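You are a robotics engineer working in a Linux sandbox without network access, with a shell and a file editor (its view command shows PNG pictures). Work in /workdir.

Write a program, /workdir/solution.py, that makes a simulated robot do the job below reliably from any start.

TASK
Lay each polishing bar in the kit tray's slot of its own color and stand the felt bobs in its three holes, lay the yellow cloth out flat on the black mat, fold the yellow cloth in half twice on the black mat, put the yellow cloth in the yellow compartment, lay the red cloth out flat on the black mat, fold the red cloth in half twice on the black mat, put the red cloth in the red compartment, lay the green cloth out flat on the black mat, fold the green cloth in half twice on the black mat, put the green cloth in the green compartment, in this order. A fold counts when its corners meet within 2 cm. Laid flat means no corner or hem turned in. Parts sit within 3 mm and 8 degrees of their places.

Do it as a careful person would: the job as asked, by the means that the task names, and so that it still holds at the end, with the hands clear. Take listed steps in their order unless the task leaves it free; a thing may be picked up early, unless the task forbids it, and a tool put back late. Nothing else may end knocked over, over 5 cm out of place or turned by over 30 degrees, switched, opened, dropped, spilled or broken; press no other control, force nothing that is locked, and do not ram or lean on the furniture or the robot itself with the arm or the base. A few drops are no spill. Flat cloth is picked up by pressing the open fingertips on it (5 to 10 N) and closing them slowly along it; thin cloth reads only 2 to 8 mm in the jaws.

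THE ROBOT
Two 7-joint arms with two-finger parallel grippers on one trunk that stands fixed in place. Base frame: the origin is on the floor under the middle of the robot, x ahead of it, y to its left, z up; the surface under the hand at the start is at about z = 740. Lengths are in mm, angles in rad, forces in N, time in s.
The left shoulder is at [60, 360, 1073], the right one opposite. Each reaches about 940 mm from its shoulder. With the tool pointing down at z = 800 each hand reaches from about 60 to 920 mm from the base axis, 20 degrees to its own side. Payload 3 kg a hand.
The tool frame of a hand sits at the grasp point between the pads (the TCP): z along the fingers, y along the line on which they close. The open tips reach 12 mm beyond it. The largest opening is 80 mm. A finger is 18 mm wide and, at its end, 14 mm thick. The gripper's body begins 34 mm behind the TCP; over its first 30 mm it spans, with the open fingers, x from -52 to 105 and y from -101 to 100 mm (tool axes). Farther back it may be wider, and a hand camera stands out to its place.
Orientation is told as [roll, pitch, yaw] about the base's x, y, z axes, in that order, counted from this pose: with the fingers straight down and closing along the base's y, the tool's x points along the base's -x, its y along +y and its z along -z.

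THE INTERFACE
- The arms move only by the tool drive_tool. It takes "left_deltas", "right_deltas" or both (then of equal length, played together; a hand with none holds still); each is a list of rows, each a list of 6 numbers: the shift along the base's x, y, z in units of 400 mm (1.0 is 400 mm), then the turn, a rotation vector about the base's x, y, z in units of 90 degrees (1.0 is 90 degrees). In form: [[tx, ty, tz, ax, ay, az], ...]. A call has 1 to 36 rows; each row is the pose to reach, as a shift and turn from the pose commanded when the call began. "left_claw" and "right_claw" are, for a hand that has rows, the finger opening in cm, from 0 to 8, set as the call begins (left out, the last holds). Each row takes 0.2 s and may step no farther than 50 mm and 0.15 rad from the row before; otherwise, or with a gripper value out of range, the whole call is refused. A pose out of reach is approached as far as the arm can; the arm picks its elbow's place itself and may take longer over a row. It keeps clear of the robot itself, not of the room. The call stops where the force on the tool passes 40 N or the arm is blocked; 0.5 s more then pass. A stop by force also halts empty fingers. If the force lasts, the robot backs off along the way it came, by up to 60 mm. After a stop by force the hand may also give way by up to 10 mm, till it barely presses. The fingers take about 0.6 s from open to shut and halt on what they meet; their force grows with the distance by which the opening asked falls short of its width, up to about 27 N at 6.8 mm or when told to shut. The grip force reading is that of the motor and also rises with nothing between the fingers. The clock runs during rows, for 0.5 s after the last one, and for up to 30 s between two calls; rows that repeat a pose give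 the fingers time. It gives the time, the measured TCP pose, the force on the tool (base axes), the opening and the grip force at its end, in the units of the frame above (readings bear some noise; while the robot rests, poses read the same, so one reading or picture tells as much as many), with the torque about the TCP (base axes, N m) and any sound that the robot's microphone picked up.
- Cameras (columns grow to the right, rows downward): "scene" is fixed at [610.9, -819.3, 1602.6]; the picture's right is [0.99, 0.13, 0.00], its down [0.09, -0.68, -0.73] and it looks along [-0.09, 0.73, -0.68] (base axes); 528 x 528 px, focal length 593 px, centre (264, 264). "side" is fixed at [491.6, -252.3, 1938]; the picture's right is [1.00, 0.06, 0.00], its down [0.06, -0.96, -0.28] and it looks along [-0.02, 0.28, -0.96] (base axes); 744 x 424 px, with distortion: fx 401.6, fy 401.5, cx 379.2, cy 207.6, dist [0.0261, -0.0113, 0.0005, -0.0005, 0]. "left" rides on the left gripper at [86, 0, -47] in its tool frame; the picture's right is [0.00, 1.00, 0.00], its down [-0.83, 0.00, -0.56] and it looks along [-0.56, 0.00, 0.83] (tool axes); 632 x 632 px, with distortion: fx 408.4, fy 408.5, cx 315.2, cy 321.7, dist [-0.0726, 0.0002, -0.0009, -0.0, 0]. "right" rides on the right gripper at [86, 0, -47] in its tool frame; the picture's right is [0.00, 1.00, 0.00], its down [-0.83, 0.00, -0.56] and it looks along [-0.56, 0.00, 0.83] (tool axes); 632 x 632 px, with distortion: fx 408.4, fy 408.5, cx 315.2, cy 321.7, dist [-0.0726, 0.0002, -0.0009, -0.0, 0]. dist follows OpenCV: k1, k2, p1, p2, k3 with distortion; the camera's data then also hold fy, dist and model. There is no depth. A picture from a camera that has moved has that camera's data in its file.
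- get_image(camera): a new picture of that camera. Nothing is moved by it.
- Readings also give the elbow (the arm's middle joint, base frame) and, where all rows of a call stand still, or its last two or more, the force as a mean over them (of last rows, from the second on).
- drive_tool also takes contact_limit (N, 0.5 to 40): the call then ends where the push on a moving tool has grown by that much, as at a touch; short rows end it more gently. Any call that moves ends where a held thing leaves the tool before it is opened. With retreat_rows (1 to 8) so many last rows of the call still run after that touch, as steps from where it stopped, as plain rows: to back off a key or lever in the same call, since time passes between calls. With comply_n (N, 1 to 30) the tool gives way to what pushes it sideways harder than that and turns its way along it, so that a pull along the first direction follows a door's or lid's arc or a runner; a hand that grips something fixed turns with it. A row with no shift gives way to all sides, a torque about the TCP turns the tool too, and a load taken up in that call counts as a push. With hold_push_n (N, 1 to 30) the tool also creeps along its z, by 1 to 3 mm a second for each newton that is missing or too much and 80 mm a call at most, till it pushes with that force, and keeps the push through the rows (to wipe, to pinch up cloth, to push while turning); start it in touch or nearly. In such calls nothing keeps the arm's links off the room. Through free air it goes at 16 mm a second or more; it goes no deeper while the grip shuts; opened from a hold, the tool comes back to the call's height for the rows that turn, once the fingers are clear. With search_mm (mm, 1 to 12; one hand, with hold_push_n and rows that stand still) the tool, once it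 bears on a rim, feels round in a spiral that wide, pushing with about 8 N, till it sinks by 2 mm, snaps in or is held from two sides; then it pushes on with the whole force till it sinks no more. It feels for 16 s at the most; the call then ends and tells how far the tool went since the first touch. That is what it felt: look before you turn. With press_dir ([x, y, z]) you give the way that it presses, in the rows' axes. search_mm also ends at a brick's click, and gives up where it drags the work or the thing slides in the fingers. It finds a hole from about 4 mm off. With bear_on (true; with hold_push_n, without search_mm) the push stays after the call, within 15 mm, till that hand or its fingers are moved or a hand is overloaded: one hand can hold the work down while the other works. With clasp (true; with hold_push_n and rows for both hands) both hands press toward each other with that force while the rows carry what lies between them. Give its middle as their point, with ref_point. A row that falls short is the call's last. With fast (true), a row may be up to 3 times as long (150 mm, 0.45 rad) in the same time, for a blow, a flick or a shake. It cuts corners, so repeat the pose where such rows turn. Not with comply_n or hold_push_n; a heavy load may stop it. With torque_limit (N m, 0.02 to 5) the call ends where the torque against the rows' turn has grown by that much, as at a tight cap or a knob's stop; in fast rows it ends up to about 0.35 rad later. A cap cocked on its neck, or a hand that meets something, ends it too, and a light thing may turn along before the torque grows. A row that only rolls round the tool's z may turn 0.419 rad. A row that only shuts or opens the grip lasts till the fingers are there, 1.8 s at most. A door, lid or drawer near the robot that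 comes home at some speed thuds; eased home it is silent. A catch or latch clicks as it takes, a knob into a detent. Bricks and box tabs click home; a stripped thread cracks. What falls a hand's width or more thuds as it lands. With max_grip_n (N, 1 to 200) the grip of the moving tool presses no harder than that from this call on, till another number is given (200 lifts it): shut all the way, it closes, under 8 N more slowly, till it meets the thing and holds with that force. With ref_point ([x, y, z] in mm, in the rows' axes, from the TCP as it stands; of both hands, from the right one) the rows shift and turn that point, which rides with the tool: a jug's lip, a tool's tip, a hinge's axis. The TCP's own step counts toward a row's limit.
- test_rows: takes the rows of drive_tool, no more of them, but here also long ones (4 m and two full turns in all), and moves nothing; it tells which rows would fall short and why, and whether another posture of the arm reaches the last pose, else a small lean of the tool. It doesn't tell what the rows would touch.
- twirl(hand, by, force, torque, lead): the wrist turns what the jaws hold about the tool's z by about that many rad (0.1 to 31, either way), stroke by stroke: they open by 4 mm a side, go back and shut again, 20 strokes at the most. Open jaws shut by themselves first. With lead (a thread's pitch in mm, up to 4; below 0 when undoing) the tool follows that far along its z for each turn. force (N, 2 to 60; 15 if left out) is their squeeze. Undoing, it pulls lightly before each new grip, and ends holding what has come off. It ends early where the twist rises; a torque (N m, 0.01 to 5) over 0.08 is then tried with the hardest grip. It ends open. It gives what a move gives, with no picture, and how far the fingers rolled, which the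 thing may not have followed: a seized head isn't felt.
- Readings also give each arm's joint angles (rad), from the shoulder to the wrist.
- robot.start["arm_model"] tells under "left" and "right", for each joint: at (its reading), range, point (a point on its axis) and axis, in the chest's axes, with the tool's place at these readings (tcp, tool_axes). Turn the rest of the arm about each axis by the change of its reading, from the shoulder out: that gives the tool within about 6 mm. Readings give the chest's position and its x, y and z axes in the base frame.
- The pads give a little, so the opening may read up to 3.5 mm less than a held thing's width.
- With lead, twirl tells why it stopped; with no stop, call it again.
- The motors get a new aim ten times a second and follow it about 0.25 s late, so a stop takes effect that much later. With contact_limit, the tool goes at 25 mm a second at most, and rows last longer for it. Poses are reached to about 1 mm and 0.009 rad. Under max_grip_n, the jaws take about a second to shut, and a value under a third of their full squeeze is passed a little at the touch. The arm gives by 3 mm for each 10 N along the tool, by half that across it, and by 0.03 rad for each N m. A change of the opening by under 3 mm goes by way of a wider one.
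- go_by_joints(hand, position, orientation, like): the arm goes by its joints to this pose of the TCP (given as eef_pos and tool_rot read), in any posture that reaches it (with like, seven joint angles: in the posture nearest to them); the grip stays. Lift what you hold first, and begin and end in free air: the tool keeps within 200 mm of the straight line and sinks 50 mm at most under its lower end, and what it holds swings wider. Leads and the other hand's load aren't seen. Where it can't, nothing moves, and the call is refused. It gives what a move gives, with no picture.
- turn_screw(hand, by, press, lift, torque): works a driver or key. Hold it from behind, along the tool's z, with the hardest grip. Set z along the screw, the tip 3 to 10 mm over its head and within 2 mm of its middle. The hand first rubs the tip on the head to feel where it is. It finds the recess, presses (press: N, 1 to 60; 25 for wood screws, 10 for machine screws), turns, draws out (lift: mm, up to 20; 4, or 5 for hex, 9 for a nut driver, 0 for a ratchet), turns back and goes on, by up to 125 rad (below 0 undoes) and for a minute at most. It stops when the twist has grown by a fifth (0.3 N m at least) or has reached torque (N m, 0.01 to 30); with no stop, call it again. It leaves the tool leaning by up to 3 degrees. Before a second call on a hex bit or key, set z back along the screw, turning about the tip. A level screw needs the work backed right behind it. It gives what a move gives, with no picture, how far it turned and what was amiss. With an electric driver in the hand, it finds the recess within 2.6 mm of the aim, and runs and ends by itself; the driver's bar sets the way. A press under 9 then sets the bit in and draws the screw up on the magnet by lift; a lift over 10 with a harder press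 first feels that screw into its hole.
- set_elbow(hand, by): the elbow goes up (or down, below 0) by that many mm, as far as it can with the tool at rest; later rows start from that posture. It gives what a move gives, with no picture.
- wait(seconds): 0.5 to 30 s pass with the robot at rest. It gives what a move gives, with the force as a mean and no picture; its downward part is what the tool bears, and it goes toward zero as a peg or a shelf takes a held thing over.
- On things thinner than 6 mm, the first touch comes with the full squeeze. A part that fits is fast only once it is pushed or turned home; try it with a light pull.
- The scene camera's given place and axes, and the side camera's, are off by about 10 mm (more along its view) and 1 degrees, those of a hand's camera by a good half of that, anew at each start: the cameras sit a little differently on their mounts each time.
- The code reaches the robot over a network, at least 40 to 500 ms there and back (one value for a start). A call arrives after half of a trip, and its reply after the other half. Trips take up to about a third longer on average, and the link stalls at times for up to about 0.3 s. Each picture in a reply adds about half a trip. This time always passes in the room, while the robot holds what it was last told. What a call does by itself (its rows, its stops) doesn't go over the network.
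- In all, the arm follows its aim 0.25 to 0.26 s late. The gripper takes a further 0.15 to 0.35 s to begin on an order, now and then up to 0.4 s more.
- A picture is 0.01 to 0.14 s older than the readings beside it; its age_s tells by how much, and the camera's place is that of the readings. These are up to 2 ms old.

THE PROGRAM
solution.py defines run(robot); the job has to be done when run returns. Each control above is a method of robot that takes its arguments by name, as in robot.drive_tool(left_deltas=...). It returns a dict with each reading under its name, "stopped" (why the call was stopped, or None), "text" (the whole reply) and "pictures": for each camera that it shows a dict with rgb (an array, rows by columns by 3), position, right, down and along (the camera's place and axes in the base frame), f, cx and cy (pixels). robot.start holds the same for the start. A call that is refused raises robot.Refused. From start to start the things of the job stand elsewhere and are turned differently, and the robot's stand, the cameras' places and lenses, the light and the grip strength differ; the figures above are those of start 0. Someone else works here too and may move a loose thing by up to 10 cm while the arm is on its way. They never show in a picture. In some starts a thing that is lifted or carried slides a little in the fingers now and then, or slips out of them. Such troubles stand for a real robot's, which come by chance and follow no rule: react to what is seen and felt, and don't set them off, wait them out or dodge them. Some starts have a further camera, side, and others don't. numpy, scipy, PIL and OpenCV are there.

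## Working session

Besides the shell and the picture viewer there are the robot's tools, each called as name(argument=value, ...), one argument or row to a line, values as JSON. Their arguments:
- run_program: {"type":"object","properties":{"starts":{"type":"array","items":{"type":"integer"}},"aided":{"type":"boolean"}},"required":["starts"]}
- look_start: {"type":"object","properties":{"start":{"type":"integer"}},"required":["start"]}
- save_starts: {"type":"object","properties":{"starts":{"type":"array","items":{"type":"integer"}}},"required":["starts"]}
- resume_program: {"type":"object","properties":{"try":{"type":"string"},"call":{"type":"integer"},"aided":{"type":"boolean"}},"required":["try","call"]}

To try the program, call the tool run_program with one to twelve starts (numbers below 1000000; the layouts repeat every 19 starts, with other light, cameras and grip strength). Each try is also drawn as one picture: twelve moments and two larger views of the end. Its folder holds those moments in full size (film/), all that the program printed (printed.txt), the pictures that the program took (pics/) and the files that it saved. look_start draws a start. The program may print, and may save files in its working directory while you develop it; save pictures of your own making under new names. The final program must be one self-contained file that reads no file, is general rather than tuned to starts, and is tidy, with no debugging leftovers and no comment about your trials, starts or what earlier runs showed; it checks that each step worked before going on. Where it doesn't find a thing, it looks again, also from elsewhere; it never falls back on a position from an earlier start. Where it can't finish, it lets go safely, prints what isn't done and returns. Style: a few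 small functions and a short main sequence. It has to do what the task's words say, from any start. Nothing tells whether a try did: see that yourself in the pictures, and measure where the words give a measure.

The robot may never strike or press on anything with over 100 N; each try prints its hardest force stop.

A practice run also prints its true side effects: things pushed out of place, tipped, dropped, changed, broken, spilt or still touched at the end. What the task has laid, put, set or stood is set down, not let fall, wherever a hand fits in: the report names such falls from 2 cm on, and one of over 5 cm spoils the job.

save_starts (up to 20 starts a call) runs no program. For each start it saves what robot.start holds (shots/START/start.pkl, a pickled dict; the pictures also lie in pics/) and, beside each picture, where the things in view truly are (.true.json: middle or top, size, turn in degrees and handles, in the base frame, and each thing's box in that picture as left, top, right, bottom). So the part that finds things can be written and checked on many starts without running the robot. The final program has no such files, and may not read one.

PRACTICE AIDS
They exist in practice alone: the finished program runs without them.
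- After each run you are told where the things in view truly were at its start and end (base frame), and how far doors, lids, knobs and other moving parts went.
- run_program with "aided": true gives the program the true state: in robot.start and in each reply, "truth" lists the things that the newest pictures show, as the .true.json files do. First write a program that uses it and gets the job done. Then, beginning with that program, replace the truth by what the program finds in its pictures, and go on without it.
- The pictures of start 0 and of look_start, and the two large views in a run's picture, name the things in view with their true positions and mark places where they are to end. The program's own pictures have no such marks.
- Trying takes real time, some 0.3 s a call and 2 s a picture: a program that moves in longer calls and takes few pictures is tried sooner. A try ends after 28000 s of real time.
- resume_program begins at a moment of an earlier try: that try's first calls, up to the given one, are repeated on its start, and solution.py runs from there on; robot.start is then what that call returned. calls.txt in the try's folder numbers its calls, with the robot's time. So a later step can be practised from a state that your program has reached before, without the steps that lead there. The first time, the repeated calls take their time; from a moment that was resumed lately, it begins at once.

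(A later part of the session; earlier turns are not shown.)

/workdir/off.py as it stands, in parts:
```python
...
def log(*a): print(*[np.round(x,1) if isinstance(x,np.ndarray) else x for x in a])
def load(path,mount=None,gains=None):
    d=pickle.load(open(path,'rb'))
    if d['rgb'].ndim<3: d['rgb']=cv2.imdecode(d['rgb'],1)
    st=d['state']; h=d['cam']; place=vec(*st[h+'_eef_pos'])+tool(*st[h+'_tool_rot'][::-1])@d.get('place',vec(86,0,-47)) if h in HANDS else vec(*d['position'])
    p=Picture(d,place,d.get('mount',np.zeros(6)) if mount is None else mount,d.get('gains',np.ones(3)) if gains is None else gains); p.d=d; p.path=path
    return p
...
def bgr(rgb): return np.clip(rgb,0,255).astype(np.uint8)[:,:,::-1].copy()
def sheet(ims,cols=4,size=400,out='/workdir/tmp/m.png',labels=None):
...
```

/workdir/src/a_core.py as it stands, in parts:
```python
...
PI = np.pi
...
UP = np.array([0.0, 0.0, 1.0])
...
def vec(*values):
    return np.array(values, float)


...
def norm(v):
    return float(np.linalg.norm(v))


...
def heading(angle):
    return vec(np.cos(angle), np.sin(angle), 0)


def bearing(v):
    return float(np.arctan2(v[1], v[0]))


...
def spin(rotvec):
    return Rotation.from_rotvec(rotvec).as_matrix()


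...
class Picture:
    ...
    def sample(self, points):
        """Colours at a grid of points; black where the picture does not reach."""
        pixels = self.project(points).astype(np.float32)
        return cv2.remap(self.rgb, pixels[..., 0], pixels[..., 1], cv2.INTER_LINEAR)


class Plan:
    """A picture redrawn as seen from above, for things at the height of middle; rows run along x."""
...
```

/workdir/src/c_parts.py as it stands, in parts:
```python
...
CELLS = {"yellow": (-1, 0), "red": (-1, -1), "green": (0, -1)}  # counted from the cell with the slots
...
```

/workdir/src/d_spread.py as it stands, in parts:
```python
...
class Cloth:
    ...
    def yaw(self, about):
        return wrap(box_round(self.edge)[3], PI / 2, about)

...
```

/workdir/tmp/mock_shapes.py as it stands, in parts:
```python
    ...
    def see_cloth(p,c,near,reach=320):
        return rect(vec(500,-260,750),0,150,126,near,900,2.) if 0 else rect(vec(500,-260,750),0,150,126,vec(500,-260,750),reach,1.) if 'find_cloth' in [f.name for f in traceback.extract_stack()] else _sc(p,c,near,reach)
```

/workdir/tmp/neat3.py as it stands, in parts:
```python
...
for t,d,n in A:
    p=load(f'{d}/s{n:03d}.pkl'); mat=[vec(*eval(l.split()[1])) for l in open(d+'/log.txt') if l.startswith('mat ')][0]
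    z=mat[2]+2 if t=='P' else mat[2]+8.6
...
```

```bash
cd /workdir && cat > tmp/lg.sh <<'E'
#!/bin/bash
sed 's/stopped in row \([0-9]*\) ([a-z]* hand): the force on the tool changed by as much as was asked; the commanded *p*/TOUCH\1/; s/stopped in row [0-9]* ([a-z]* hand): //; s/; the commanded pose//; s/the [a-z]* tool went since the first touch/went/; s/lay_bar\///; s/stand_bob\///; s/seat_part\///' | cut -c1-${1:-170}
E
chmod +x tmp/lg.sh; grep -B8 -m1 "TROUBLE" runs/027_start4/log.txt | tmp/lg.sh; echo; grep -B7 -m1 "TROUBLE" runs/027_start16/log.txt | tmp/lg.sh; echo;  grep -B9 -m1 "TROUBLE" runs/027_start17/log.txt | tmp/lg.sh; echo; awk '/DONE brown/{f=1} /DONE white/{exit} f' runs/027_start13/log.txt | grep -v -E "recover|survey" | tmp/lg.sh 140; echo; awk '/DONE 0/{f=1} /VARIANT/{exit} f' runs/027_start16/log.txt | grep -E "pic|SEEN|FILLED|FALLEN|LYING|TROUBLE|DONE|DEPTH|grasp n" | tmp/lg.sh 90
```

```text
t44 locate/survey/find n4 l[608.4,-23.8,1047.8] F[0,0,1] w80.0 g0 
  pic 12 left locate/survey/find
  SEEN the blue bar 89 [739.9,123.1,764.3] [739.9,123.5,764.3] [740.0,122.8,764.3] 0.05
t47 grasp/travel n10 l[741.0,125.4,800.5] F[-1,-1,0] w37.6 g0 
t49 grasp/feel_down n7 l[739.7,122.1,766.8] F[-1,-1,0] w37.6 g0 
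t50 grasp n1 l[739.6,122.2,766.7] F[-1,0,0] w0.1 g14 
t51 grasp/release n1 l[739.6,122.2,766.7] F[1,0,0] w37.2 g0 
t53 grasp/release/lift n4 l[739.4,122.7,836.2] F[0,0,0] w37.2 g0 
TROUBLE lay_bar blue the fingers missed the bar

t93 locate/survey/find n4 l[608.3,-24.4,1044.2] F[0,0,1] w35.5 g0 
  pic 17 left locate/survey/find
  SEEN the brown bar 89 [686.0,0.3,764.0] [685.8,0.9,764.0] [686.2,-0.2,764.0] 0.16
t96 grasp/travel n8 l[687.6,0.4,802.7] F[0,0,0] w36.8 g0 
t98 grasp/feel_down n8 l[686.8,0.8,774.7] F[-1,0,0] w36.8 g0 TOUCH8
t99 grasp/release n1 l[686.9,0.6,775.0] F[0,0,0] w36.8 g0 
t101 grasp/release/lift n4 l[686.0,0.9,845.0] F[0,1,0] w36.8 g0 
TROUBLE lay_bar brown the fingers missed the bar

t170 locate/survey/find n4 r[702.4,5.8,1076.8] F[0,0,0] w80.0 g0 
  pic 27 right locate/survey/find
  SEEN a felt bob 16.50 [809.4,-42.5,798.5] [809.6,-42.7,798.5] [809.2,-42.3,798.5] 0.18
  SEEN a felt bob 16.50 [798.5,-81.1,798.5] [798.8,-81.2,798.5] [798.2,-81.0,798.5] 0.27
  SEEN a felt bob 16.50 [787.9,-119.1,798.5] [788.0,-119.6,798.5] [787.8,-118.6,798.5] 0.09
t175 take_standing/grasp/travel n9 r[788.5,-113.3,821.2] F[0,0,0] w26.4 g0 
t177 take_standing/grasp/feel_down n8 r[786.8,-115.5,809.4] F[0,0,1] w26.4 g0 TOUCH5
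t178 take_standing/grasp/release n1 r[786.8,-115.4,809.8] F[0,0,0] w26.4 g0 
t179 take_standing/grasp/release/lift n4 r[786.9,-116.8,879.3] F[0,-1,0] w26.4 g0 
TROUBLE stand_bob bob the fingers missed the bob

DONE brown True
  SEEN the white bar 89 [727.8,56.7,763.2] [727.9,56.9,763.2] [727.7,56.6,763.2] 0.11
t114 grasp/travel n9 l[731.0,58.9,803.0] F[0,0,0] w36.6 g0 
t117 grasp/feel_down n8 l[726.5,55.8,761.2] F[-1,0,0] w36.6 g0 
t118 grasp n1 l[726.6,56.1,761.2] F[0,0,0] w27.8 g24 
t119 lift n3 l[726.2,57.1,812.0] F[0,0,-2] w27.8 g24 
t122 seat_part n12 l[585.5,-125.2,838.0] F[0,0,1] w27.8 g24 
  pic 23 left seat_part
t124 seat_part n2 l[592.6,-70.0,837.2] F[0,0,-1] w27.8 g24 
t125 lower_into n2 l[593.0,-66.3,818.5] F[0,0,0] w27.8 g24 
t127 lower_into/feel_down n8 l[593.9,-65.9,795.1] F[0,0,-1] w27.8 g24 TOUCH7
t129 lower_into n3 l[592.1,-70.1,800.0] F[0,0,-1] w27.8 g24 
t130 lower_into/feel_down n5 l[592.2,-71.3,786.1] F[-1,1,0] w27.8 g24 the force on the tool passed its limit at 40 N (the readings are from 
  DEPTH 4 -0.10 [0.5,0.6,9.0]
t131 lower_into n3 l[592.4,-65.3,817.6] F[0,-1,-1] w27.8 g24 
t133 lower_into/feel_down n7 l[592.8,-65.2,795.3] F[0,0,0] w27.8 g24 TOUCH6
t135 lower_into n3 l[592.9,-70.8,799.6] F[0,1,0] w27.8 g24 
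t136 lower_into/feel_down n5 l[592.7,-71.5,793.8] F[0,0,0] w27.8 g25 TOUCH3
  sunk 0.10 1.50
t139 lower_into n2 l[591.8,-70.5,786.3] F[0,0,0] w27.8 g24 T[2,-4] it sank and bears again, or is held from two sides went: [-0.9, 1.0, -7.3
  DEPTH 7 0.10 [0.9,-0.2,9.0]
t140 lower_into n3 l[591.9,-65.6,815.7] F[0,-1,-1] w27.8 g24 
t142 lower_into/feel_down n7 l[594.6,-66.1,795.2] F[0,1,0] w27.8 g24 TOUCH6
t143 lower_into n3 l[592.2,-70.0,799.7] F[1,0,0] w27.8 g24 
t145 lower_into/feel_down n5 l[592.1,-70.6,786.2] F[0,1,0] w27.8 g24 TOUCH5
  DEPTH 12 0.00 [0.6,-0.1,9.0]
t148 set_down/travel n14 l[558.5,129.5,787.2] F[0,0,0] w27.8 g24 
t150 set_down/feel_down n7 l[560.5,130.0,764.2] F[0,0,1] w27.8 g24 TOUCH7
t152 set_down/release n1 l[560.5,130.0,764.2] F[0,0,-1] w36.9 g0 
t153 set_down/release/lift n4 l[559.9,131.2,834.1] F[0,0,-1] w36.9 g0 
TROUBLE lay_bar white the part does not go in
  SEEN the white bar 89 [562.8,130.8,763.2] [562.8,130.0,763.2] [562.8,131.6,763.2] 0.00
t174 grasp/travel n9 l[564.9,132.2,800.1] F[-1,0,0] w36.6 g0 
t176 grasp/feel_down n8 l[561.8,130.1,765.1] F[0,1,0] w36.6 g0 
t178 grasp n1 l[561.6,130.1,765.1] F[0,0,0] w27.7 g24 
t179 lift n3 l[561.1,129.9,817.3] F[0,0,-1] w27.7 g24 
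t182 seat_part n13 l[585.7,-123.5,839.7] F[0,1,0] w27.7 g24 
  pic 27 left seat_part
t184 seat_part n2 l[592.9,-70.6,842.1] F[0,0,-1] w27.7 g24 
t186 lower_into n2 l[594.0,-66.2,820.5] F[0,0,0] w27.7 g24 
t188 lower_into/feel_down n7 l[595.0,-67.4,795.6] F[1,1,0] w27.7 g24 TOUCH7
t189 lower_into n3 l[592.9,-70.1,798.6] F[0,0,-1] w27.7 g24 
t191 lower_into/feel_down n5 l[593.1,-70.7,786.3] F[1,0,0] w27.7 g24 TOUCH5
  DEPTH 4 -3.50 [0.5,-0.6,9.3]
t192 release n1 l[592.8,-70.7,786.5] F[-1,-1,0] w35.5 g0 
t193 release/lift n4 l[592.0,-72.2,856.6] F[0,-1,0] w35.5 g0 
  FILLED white [-0.4,-0.1,0.0]

DONE 0 True
  pic 33 right find_tray/survey
  FILLED 0 [-1.0,1.1,0.0]
  FILLED 1 [-1.0,-51.1,0.0]
  FILLED 2
  pic 34 right locate/survey
  pic 35 right locate/survey/find
  SEEN a felt bob 16.50 [784.0,-45.2,798.0] [784.2,-45.4,798.0] [783.8,-45.0,798.0] 0.17
  SEEN a felt bob 16.50 [786.8,-85.2,798.0] [787.0,-85.4,798.0] [786.6,-85.0,798.0] 0.17
t219 take_standing/grasp n1 r[784.2,-45.4,783.5] F[0,0,0] w17.2 g27 
TROUBLE stand_bob bob the held thing left the tool is now the measured one
  pic 36 right find_tray/survey
  FILLED 0 [-1.3,0.5,0.0]
  FILLED 1 [-1.3,-51.4,0.0]
  FILLED 2
  pic 37 right locate/survey
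  pic 38 right locate/survey/find
  SEEN a felt bob 16.50 [781.6,-45.0,798.0] [781.8,-45.4,798.0] [781.4,-44.6,798.0] 0.17
  SEEN a felt bob 16.50 [786.6,-85.0,798.0] [786.6,-85.4,798.0] [786.6,-84.6,798.0] 0.00
t245 take_standing/grasp n1 r[781.9,-45.4,784.2] F[0,0,0] w17.0 g27 
  pic 39 right seat_part
  DEPTH 4 -0.30 [4.2,-2.9,20.0]
  pic 40 right find_tray/survey
  FILLED 1 [-1.0,-51.4,0.0] [-3.1,0.5,0.0]
TROUBLE stand_bob bob the part is not in its place
  pic 41 right find_tray/survey
  FILLED 0 [-1.6,0.5,0.0] [-3.4,52.4,0.0]
  FILLED 1 [-1.0,-51.4,0.0] [-3.1,0.5,0.0]
  FILLED 2 [-2.8,-51.4,0.0]
  pic 42 right locate/survey
  pic 43 right locate/survey/find
  SEEN a felt bob 16.50 [784.8,-87.0,798.0] [784.6,-87.4,798.0] [785.0,-86.6,798.0] 0.17
t292 take_standing/grasp n1 r[784.2,-87.4,785.0] F[0,1,1] w17.1 g27 
  pic 44 right seat_part
  DEPTH 4 30.50 [-0.9,1.3,-0.8]
  DEPTH 7 29.30 [-2.6,-6.5,0.9]
  DEPTH 12 28.70 [-1.1,-6.0,0.2]
TROUBLE stand_bob bob the part does not go in
  pic 45 right find_tray/survey
  FILLED 0 [-0.7,1.2,0.0] [-1.3,52.1,0.0]
  FILLED 1 [-1.3,-50.8,0.0] [-1.3,-0.1,0.0]
  FILLED 2 [-1.3,-52.3,0.0]
DONE 1 True
  pic 46 right find_tray/survey
  FILLED 0 [-1.0,0.8,0.0] [-1.0,51.8,0.0]
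  FILLED 1 [-1.0,-51.1,0.0] [-0.7,-0.3,0.0]
  FILLED 2 [-0.4,-52.3,0.0]
  pic 47 right locate/survey
  pic 48 right locate/survey/find
  pic 49 right locate/survey
  pic 50 right locate/survey/find
  pic 51 right locate/survey
  pic 52 right locate/survey/find
  pic 53 right locate/survey
  pic 54 right locate/survey/find
  SEEN a felt bob 21 [599.4,147.4,756.0] [599.3,147.9,756.0] [599.5,146.9,756.0] 0.07
t418 fetch_fallen/grasp n1 r[599.0,148.2,756.4] F[0,0,0] w16.7 g27 
  FALLEN 0 0 16.70
  pic 55 left set_upright/lying_bob
  LYING [465.7,129.0,752.0] 52.00 0.00 [8.8,0.0,0.0]
t440 set_upright/grasp n1 l[448.1,127.8,756.4] F[0,0,0] w4.8 g27 
  pic 56 right seat_part
  DEPTH 4 -0.36 [0.0,0.3,20.1]
  pic 57 right find_tray/survey
  FILLED 2 [-3.1,0.2,0.0] [-1.0,-52.0,0.0]
TROUBLE stand_bob bob the part is not in its place
  pic 58 right find_tray/survey
  FILLED 0 [-1.3,0.8,0.0] [-1.3,51.8,0.0]
  FILLED 1 [-1.3,-51.4,0.0] [-2.8,52.1,0.0] [-1.3,-0.4,0.0]
  FILLED 2 [-2.8,-0.1,0.0] [-1.3,-52.3,0.0]
DONE 2 True
```

```bash
cd /workdir && ls runs/027_start17 | grep -v pkl; ls runs/027_start17/pics | head -4; sed -n 20,24p runs/027_start17/calls.txt | cut -c1-400; grep -B12 -m1 "TROUBLE" runs/027_start17/log.txt | head -4 | tmp/lg.sh; cat runs/027_start17/pics/$(ls runs/027_start17/pics | grep json | sed -n 20p) | head -c 700
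```

```text
calls.txt
film
film.png
log.txt
pics
printed.txt
solution.py
000_left.json
000_left.png
000_right.json
000_right.png
20 33.7 s get_image
21 37.3 s drive_tool
22 41.4 s drive_tool
23 41.6 s get_image
24 44.5 s drive_tool
  FILLED 2
t168 locate/survey/travel n4 r[703.0,-123.5,1074.9] F[0,0,0] w80.0 g0 
  pic 26 right locate/survey
t170 locate/survey/find n4 r[702.4,5.8,1076.8] F[0,0,0] w80.0 g0 
{"position": [570.2, 156.4, 1098.1], "right": [0.0021, 1.0, 0.0026], "down": [0.8806, -0.0031, 0.4739], "along": [0.4739, 0.0013, -0.8806], "f": 408.4, "cx": 315.2, "cy": 321.7, "fy": 408.5, "dist": [-0.0726, 0.0002, -0.0009, -0.0, 0], "model": "radial", "age_s": 0.117}
```

```bash
cd /workdir && grep "SEEN the blue" runs/027_start4/log.txt | cut -c1-60; cat > tmp/pv.py <<'E'
# close views of packets (mat / tray) with verdicts
from off import *
import sys,re
ims=[];lab=[]
def nm(im): return np.clip(im*(235/np.percentile(im,99)),0,255).astype(np.uint8)
for f in sorted(glob.glob(f'runs/{sys.argv[1]}_start*/log.txt'),key=lambda f:int(re.search(r'start(\d+)',f)[1])):
    L=open(f).read().split('\n'); d=f[:-8]; s=re.search(r'start(\d+)',f)[1]
    for i,l in enumerate(L):
        m=re.match(r'  pic (\d+) \w+ (.*)',l)
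        if not m: continue
        n=int(m[1]); w=L[i+1].split()
        t='P' if m[2].endswith('view_packet/view_mat') and w[0]=='CLOTH' else 'S' if m[2].endswith('check_compartment') and w[0]=='STOWED' and 'put_away' in m[2] else ''
        if not t or t not in sys.argv[2]: continue
        mid=vec(*eval(w[2])); nx=L[i+1:i+8]; g=[x.split()[1] for x in nx if x.startswith('GAP')]; bad=any(x.startswith('TROUBLE') for x in nx[:6])
        if 'b' in sys.argv[2] and not bad or 'g' in sys.argv[2] and bad: continue
        for k in ((0,1) if '2' in sys.argv[2] else (1,)):
            p=load(f'{d}/s{n+k*bool(g):03d}.pkl'); ims.append(nm(bgr(Plan(p,mid+2*UP,84,.4).rgb)[::-1,::-1].copy())); lab.append(f'{t} {s}:{n} G{g and g[0]} {"BAD"*bad}')
sheet(ims,int(sys.argv[3]),int(sys.argv[4]),labels=lab)
E
./py tmp/pv.py 027 PS 7 260
```

```text
  SEEN the blue bar 89 [739.9,123.1,764.3] [739.9,123.5,764.
  SEEN the blue bar 89 [829.3,91.5,764.3] [829.3,91.9,764.3]
```

View /workdir/tmp/m.png

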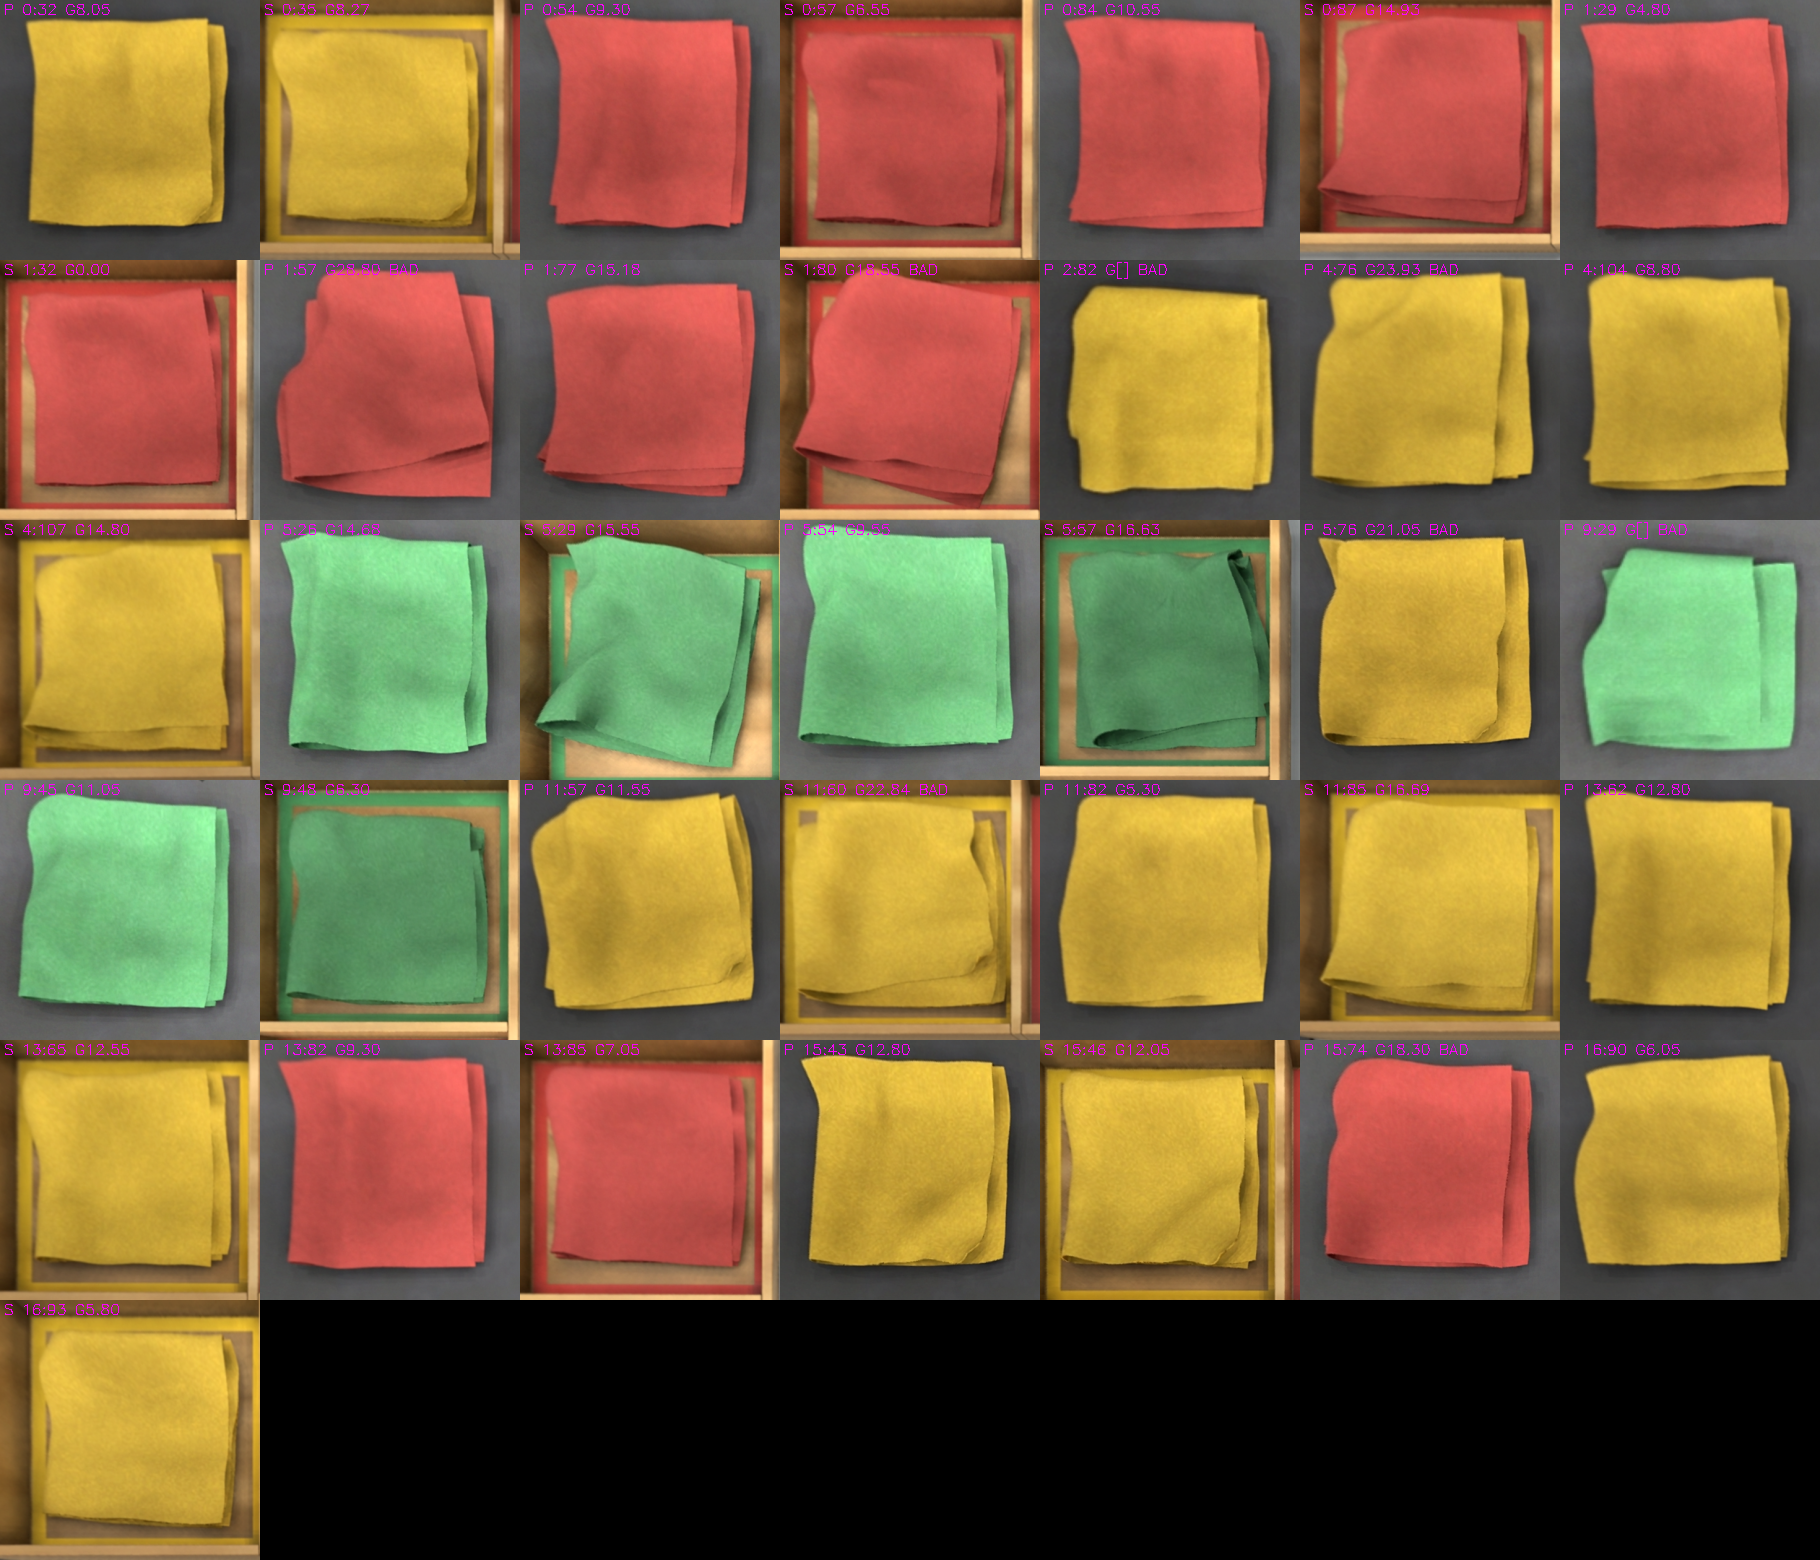

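```bash
cd /workdir && cat tmp/q2.py | head -20; ./py tmp/q2.py 026 6 300 0:57,58 1:35,36 10:42,43 3:30,31 6:30,31 2:41,42 0:33,34 17:43,44 4:32,33; cp tmp/m.png tmp/m1.png
cat > tmp/cz.py <<'E'
# corners of flat cloths, zoomed
from off import *
import sys
ims=[];lab=[]
def nm(im): return np.clip(im*(235/np.percentile(im,99)),0,255).astype(np.uint8)
for a in sys.argv[2:]:
    s,ns=a.split(':'); d=f'runs/{sys.argv[1]}_start{s}'; mat=[vec(*eval(l.split()[1])) for l in open(d+'/log.txt') if l.startswith('mat ')][0]
    for n in ns.split(','):
        p=load(f'{d}/s{int(n):03d}.pkl'); c=min((c for c in (see_cloth(p,col,mat+2*UP) for col in CELLS) if c),key=lambda c:norm(c.middle-mat))
        for k in range(4):
            out=heading(c.yaw(0)+PI/4+k*PI/2); q=c.edge[np.argmax(c.edge@out)]-14*out
            ims.append(nm(bgr(Plan(p,q,30,.4).rgb)[::-1,::-1].copy())); lab.append(f'{s}:{n}.{k}')
sheet(ims,12,150,labels=lab)
E
./py tmp/cz.py 027 17:53,55,66,68,79,81 16:69,71,85 0:27 11:52 15:38 5:71 13:57,77
```

```text
from off import *
import sys
# RUN cols size  start:pic,pic ...
run=sys.argv[1]; ims=[];lab=[]
for a in sys.argv[4:]:
    s,ks=a.split(':')
    for k in ks.split(','):
        p=load('runs/%s_start%s/s%03d.pkl'%(run,s,int(k))); im=bgr(p.rgb*1.3)
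        if p.d['cam']=='scene': im=cv2.resize(im[130:330,130:330],(600,600))
        ims.append(im); lab.append('%s:%s %s %s'%(s,k,p.d['cam'][0],p.d['who'][-12:]))
sheet(ims,int(sys.argv[2]),int(sys.argv[3]),labels=lab)
```

View /workdir/tmp/m1.png

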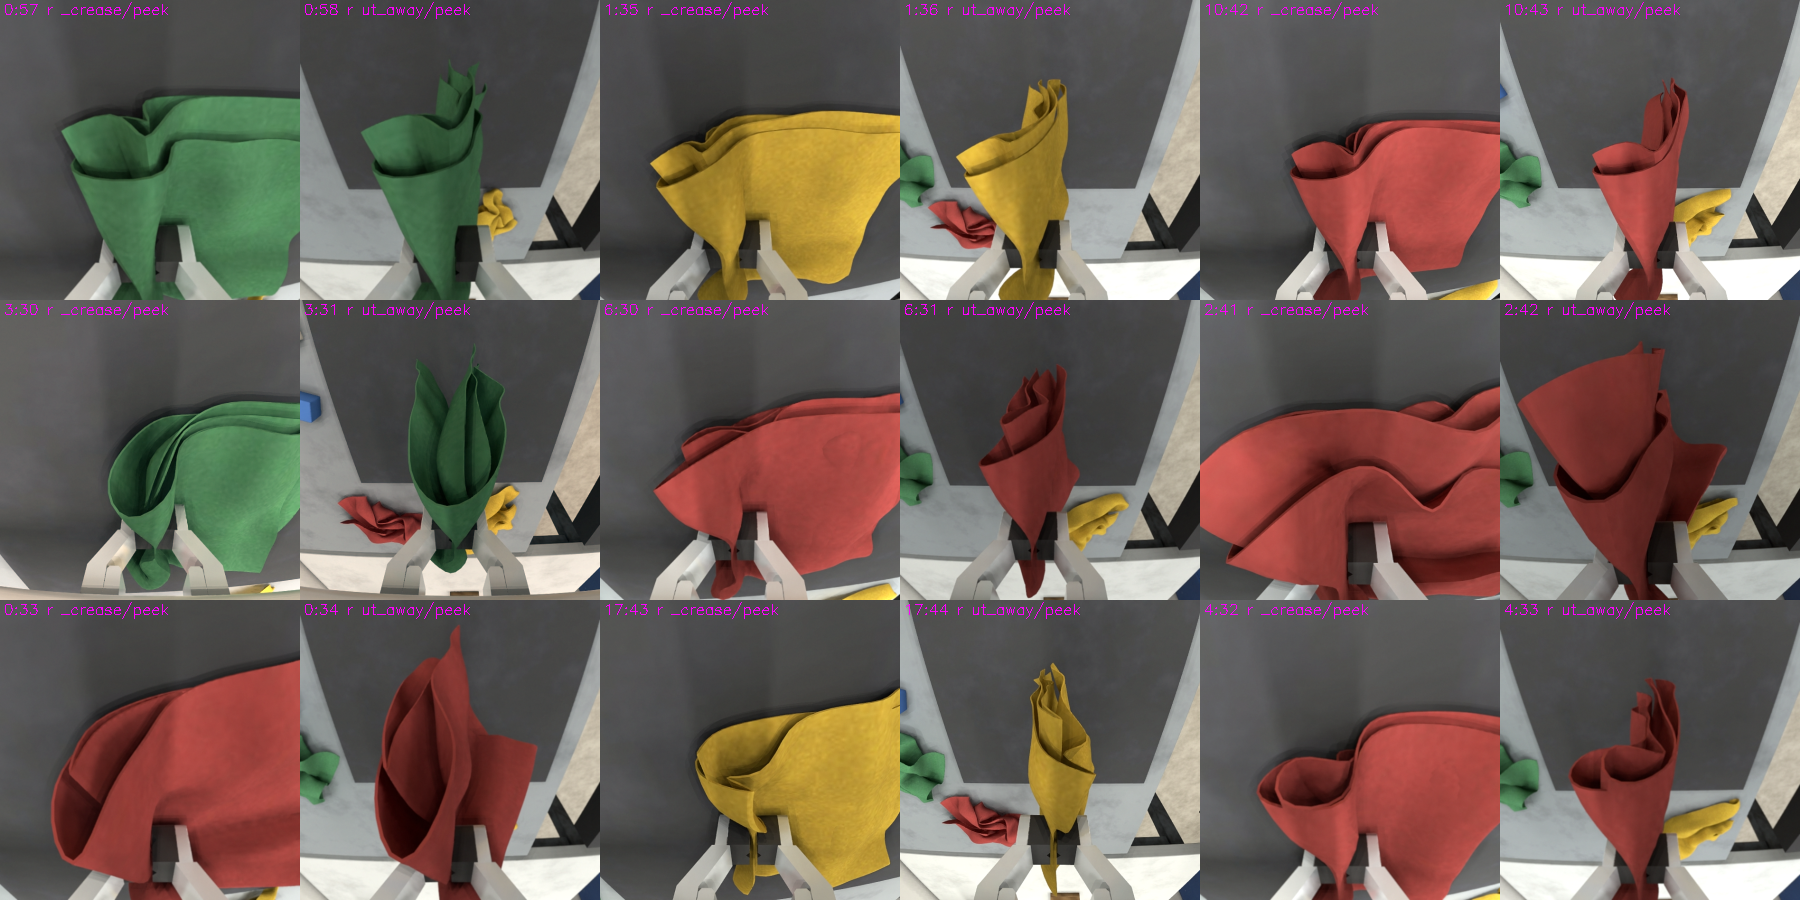

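View /workdir/tmp/m.png

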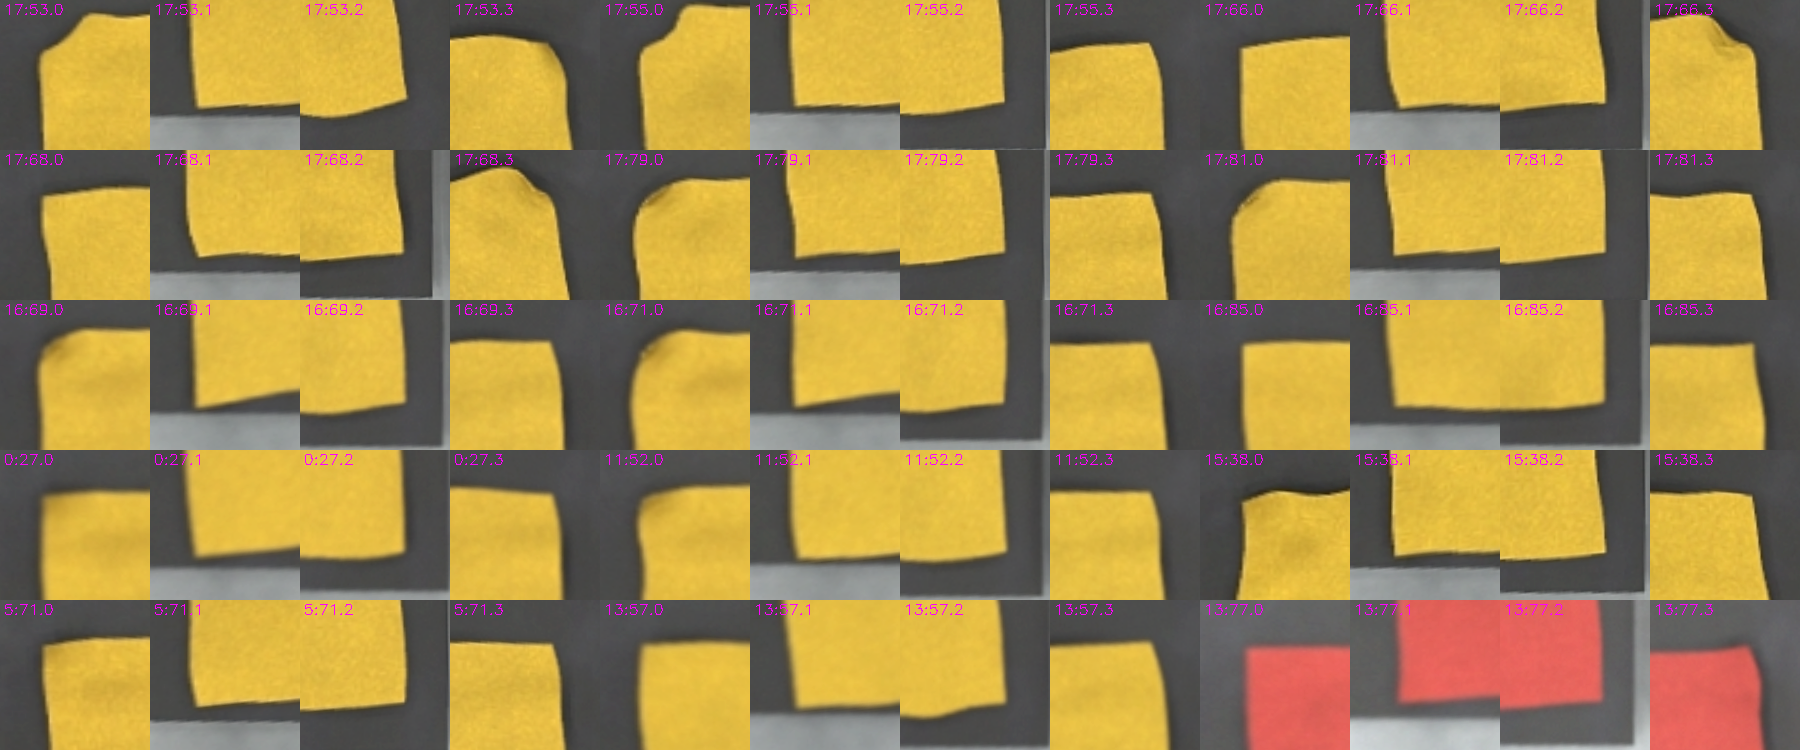

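```bash
cd /workdir && grep -ho "^def \(iron\|stroke\|smooth\|flick\|brush\|wipe\|untuck\|unfold\|flatten\|rub\)[a-z_]*" -r old exp | sort | uniq -c; cat > tmp/cz2.py <<'E'
# history of the far-left and near-right corners
from off import *
import sys,re,subprocess
ims=[];lab=[]
def nm(im): return np.clip(im*(235/np.percentile(im,99)),0,255).astype(np.uint8)
run=sys.argv[1]
for s in sys.argv[2:]:
    d=f'runs/{run}_start{s}'; mat=[vec(*eval(l.split()[1])) for l in open(d+'/log.txt') if l.startswith('mat ')][0]
    for l in subprocess.check_output(['python3','tmp/s2.py',run,s],text=True).split('\n'):
        m=re.search(r'V (\w+).* T(\d+):\S+ O(\d+):\S+ A(\d+):\S+ d(\d+)',l)
        if not m or m[1]!='yellow': continue
        C={}
        for t,n in zip('TOAd',m.groups()[1:]):
            p=load(f'{d}/s{int(n):03d}.pkl'); C[t]=p,see_cloth(p,m[1],mat+2*UP),n
        for t,a in (('T',2.0),('O',PI/4),('d',PI/4),('O',-PI/4),('d',-PI/4),('O',-3*PI/4),('A',-3*PI/4),('d',-3*PI/4)):
            p,c,n=C[t]; out=heading(a); q=c.edge[np.argmax(c.edge@out)]-12*out
            ims.append(nm(bgr(Plan(p,q,26,.4).rgb)[::-1,::-1].copy())); lab.append(f'{s}:{t}{n}')
sheet(ims,16,116,labels=lab)
E
./py tmp/cz2.py 027 0 2 4 5 11 13 15 16 17
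```

```text
(no output)
```

View /workdir/tmp/m.png

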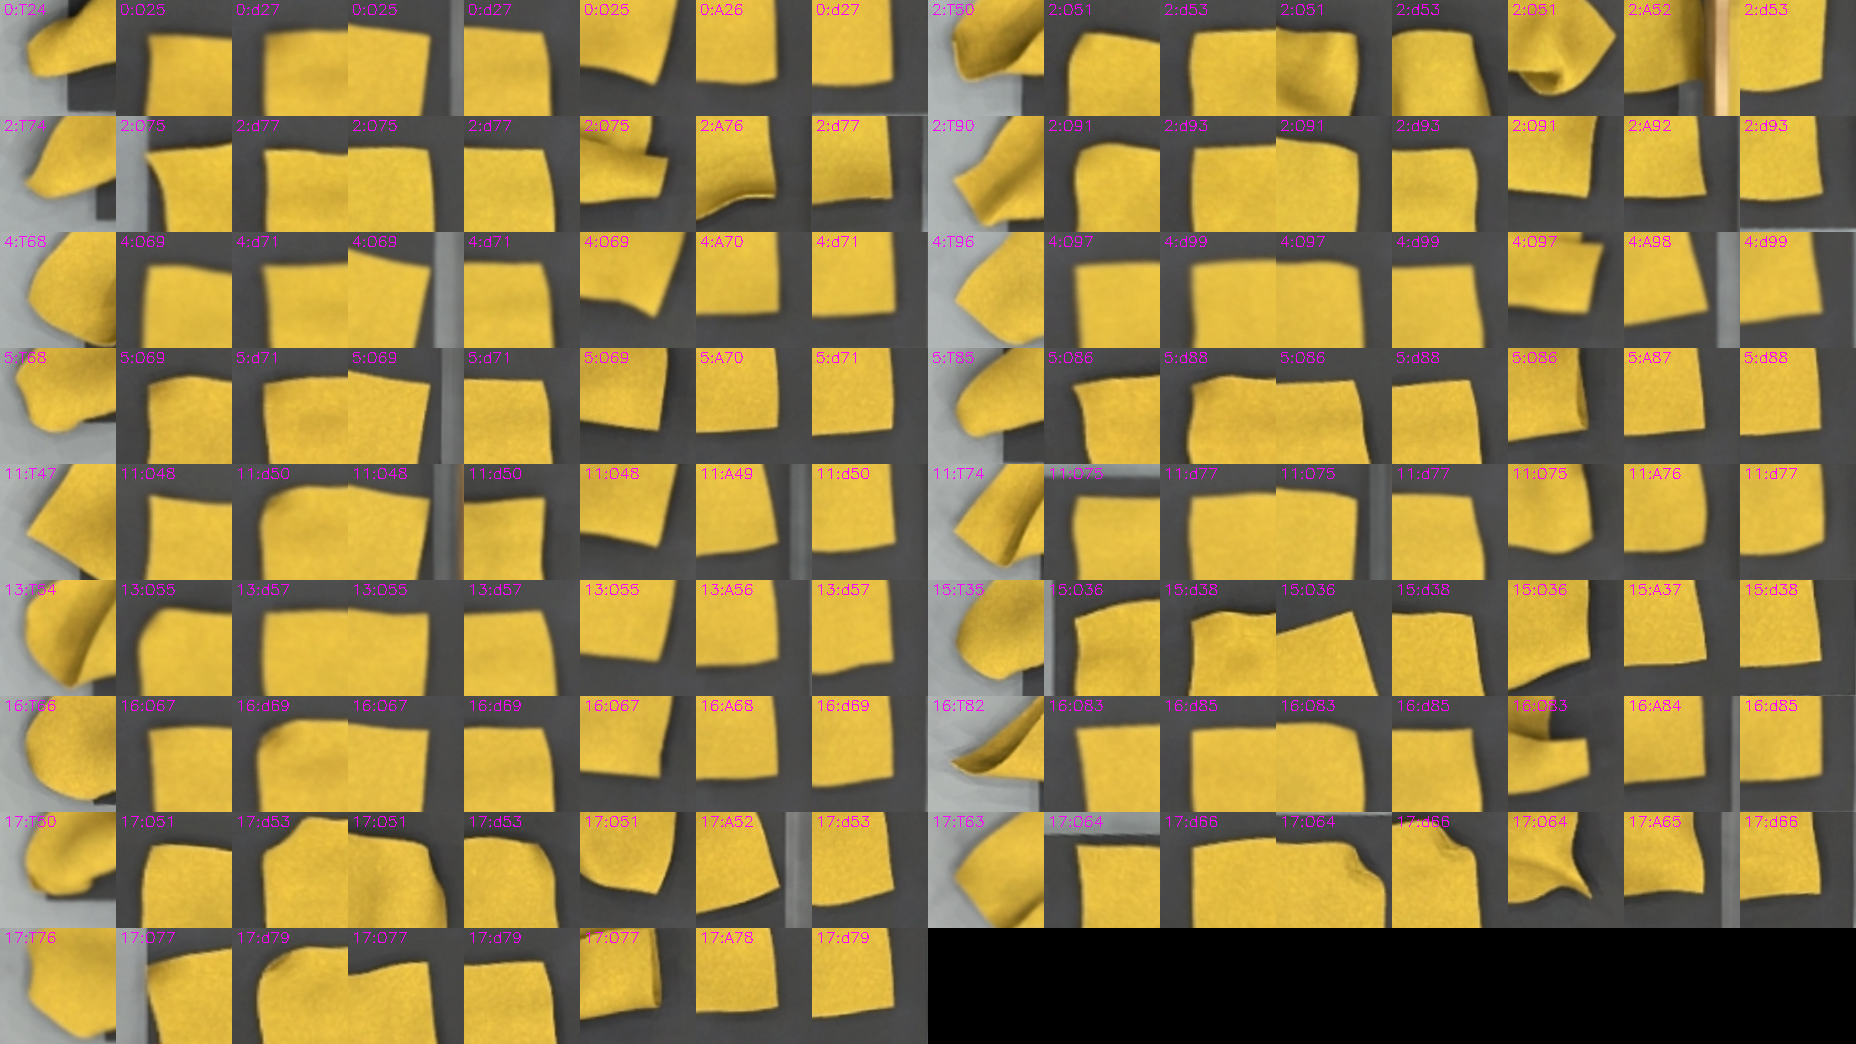

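```bash
cd /workdir && cat > tmp/cz3.py <<'E'
from off import *
import off; off.log=lambda *a:0
import sys,re
R=[]
def tipinfo(p,c,a):
    out=heading(c.yaw(0)+a); r=c.edge@out; q=c.edge[r.argmax()]; b=np.ptp(c.edge[r>r.max()-4]@np.cross(UP,out))
    g=lambda lo,hi,w: p.sample(q-np.arange(lo,hi,.5)[:,None,None]*out+np.outer(np.arange(-w,w,.5),np.cross(UP,out))).max(axis=2)
    return q,b,np.percentile(g(4.5,9,1.5),20)/np.median(g(14,30,8))
for f in sorted(glob.glob('runs/02[4-7]_start*/log.txt')):
    L=open(f).read().split('\n'); d=f[:-8]; ms=[vec(*eval(l.split()[1])) for l in L if l.startswith('mat ')]
    if not ms: continue
    mat=ms[0]; pic=0; st=None
    for i,l in enumerate(L):
        m=re.match(r'  pic (\d+) ',l)
        if m:
            pic=int(m[1])
            if st and st.get('drawn'):
                try:
                    P=[load(f'{d}/s{n:03d}.pkl') for n in (st['pic'],pic)]
                    c1,col=min(((c,col) for c,col in ((see_cloth(P[1],col,mat+2*UP,200),col) for col in CELLS) if c),key=lambda c:norm(c[0].middle-mat)); c0=see_cloth(P[0],col,mat+2*UP,260)
                    for h,a in (('l',PI/4),('r',-PI/4)):
                        q,b0,k0=tipinfo(P[0],c0,a); _,b1,k1=tipinfo(P[1],c1,a); yaw=bearing(st['l']-st['r'])-PI/2
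                        o=(q-st[h])@spin(UP*yaw); R.append((h,col[0],d[5:].replace('_start',':'),pic,o[0]-24,o[1]*np.sign(a),b0,k0,b1,k1,st['w'+h],st['stop']))
                except Exception as e: pass
                st=None
        if 'lay_anew/pinch/touch/press' in l and ' l[' in l and ' r[' in l and (not st or st['pic']!=pic):
            st=dict(pic=pic,stop=0,**{h:vec(*eval(re.search(r' %s(\[[^\]]*\])'%h,l)[1])) for h in 'lr'})
        if st and 'lay_anew/pinch' in l and 'stopped' in l: st['stop']+=1
        if st and l.startswith('PINCH 48') and 'wl' not in st: w=eval(l[12:]); st['wl'],st['wr']=w[0][1],w[1][1]
        if st and 'draw/' in l: st['drawn']=1
pickle.dump(R,open('tmp/cz3.pkl','wb'))
for h in 'lr':
  for col in 'yrg':
    A=[r for r in R if r[0]==h and r[1]==col and r[6]<15 and r[7]>.93]; B=[r for r in A if r[8]>15.5 or r[9]<.92]; G=[r for r in A if r not in B]
    print(h,col,len(B),'of',len(A),'good tab/inset',np.mean([r[4:6] for r in G],0).round(1),np.std([r[4:6] for r in G],0).round(1))
    for r in B: print('    ',r[2],r[3],np.round(r[4:],2).tolist())
E
./py tmp/cz3.py
```

```text
l y 7 of 34 good tab/inset [ 7.7 14.2] [0.8 0.6]
     025:3 21 [7.31, 13.42, 12.05, 0.95, 20.53, 0.89, 2.0, 0.0]
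     025:4 45 [7.49, 13.69, 13.02, 0.97, 11.27, 0.9, 4.4, 0.0]
     027:0 27 [6.95, 14.0, 10.62, 0.93, 12.03, 0.89, 2.3, 0.0]
     027:11 50 [7.11, 14.22, 10.43, 1.0, 16.7, 0.91, 2.5, 0.0]
     027:16 69 [7.38, 14.25, 10.85, 0.96, 20.99, 0.89, 2.3, 0.0]
     027:17 53 [6.43, 13.12, 13.41, 0.97, 27.58, 0.98, 2.5, 0.0]
     027:5 88 [7.11, 15.17, 10.23, 0.94, 14.16, 0.91, 2.4, 0.0]
l r 2 of 29 good tab/inset [ 7.7 14. ] [0.7 0.6]
     026:15 24 [9.14, 12.89, 9.48, 0.97, 16.5, 0.88, 0.2, 1.0]
     027:0 47 [7.12, 14.22, 12.61, 0.93, 20.35, 1.0, 2.3, 0.0]
l g 1 of 22 good tab/inset [ 7.6 14.1] [0.7 0.6]
     027:5 21 [8.43, 13.13, 9.4, 1.02, 16.02, 1.01, 3.1, 0.0]
r y 2 of 43 good tab/inset [ 7.8 14. ] [0.7 0.7]
     024:46 56 [8.18, 13.88, 11.04, 0.97, 15.77, 1.11, 1.9, 0.0]
     027:2 53 [7.64, 14.7, 13.65, 1.15, 15.77, 0.97, 2.1, 0.0]
r r 2 of 17 good tab/inset [ 7.9 14.2] [0.6 0.6]
     025:8 21 [8.11, 14.17, 12.58, 1.07, 14.95, 0.91, 2.0, 0.0]
     026:2 30 [7.85, 13.41, 11.31, 1.05, 33.06, 1.09, 1.9, 0.0]
r g 1 of 20 good tab/inset [ 7.7 14.3] [0.6 0.6]
     025:10 53 [7.46, 13.89, 8.99, 1.02, 8.04, 0.87, 1.9, 0.0]
```

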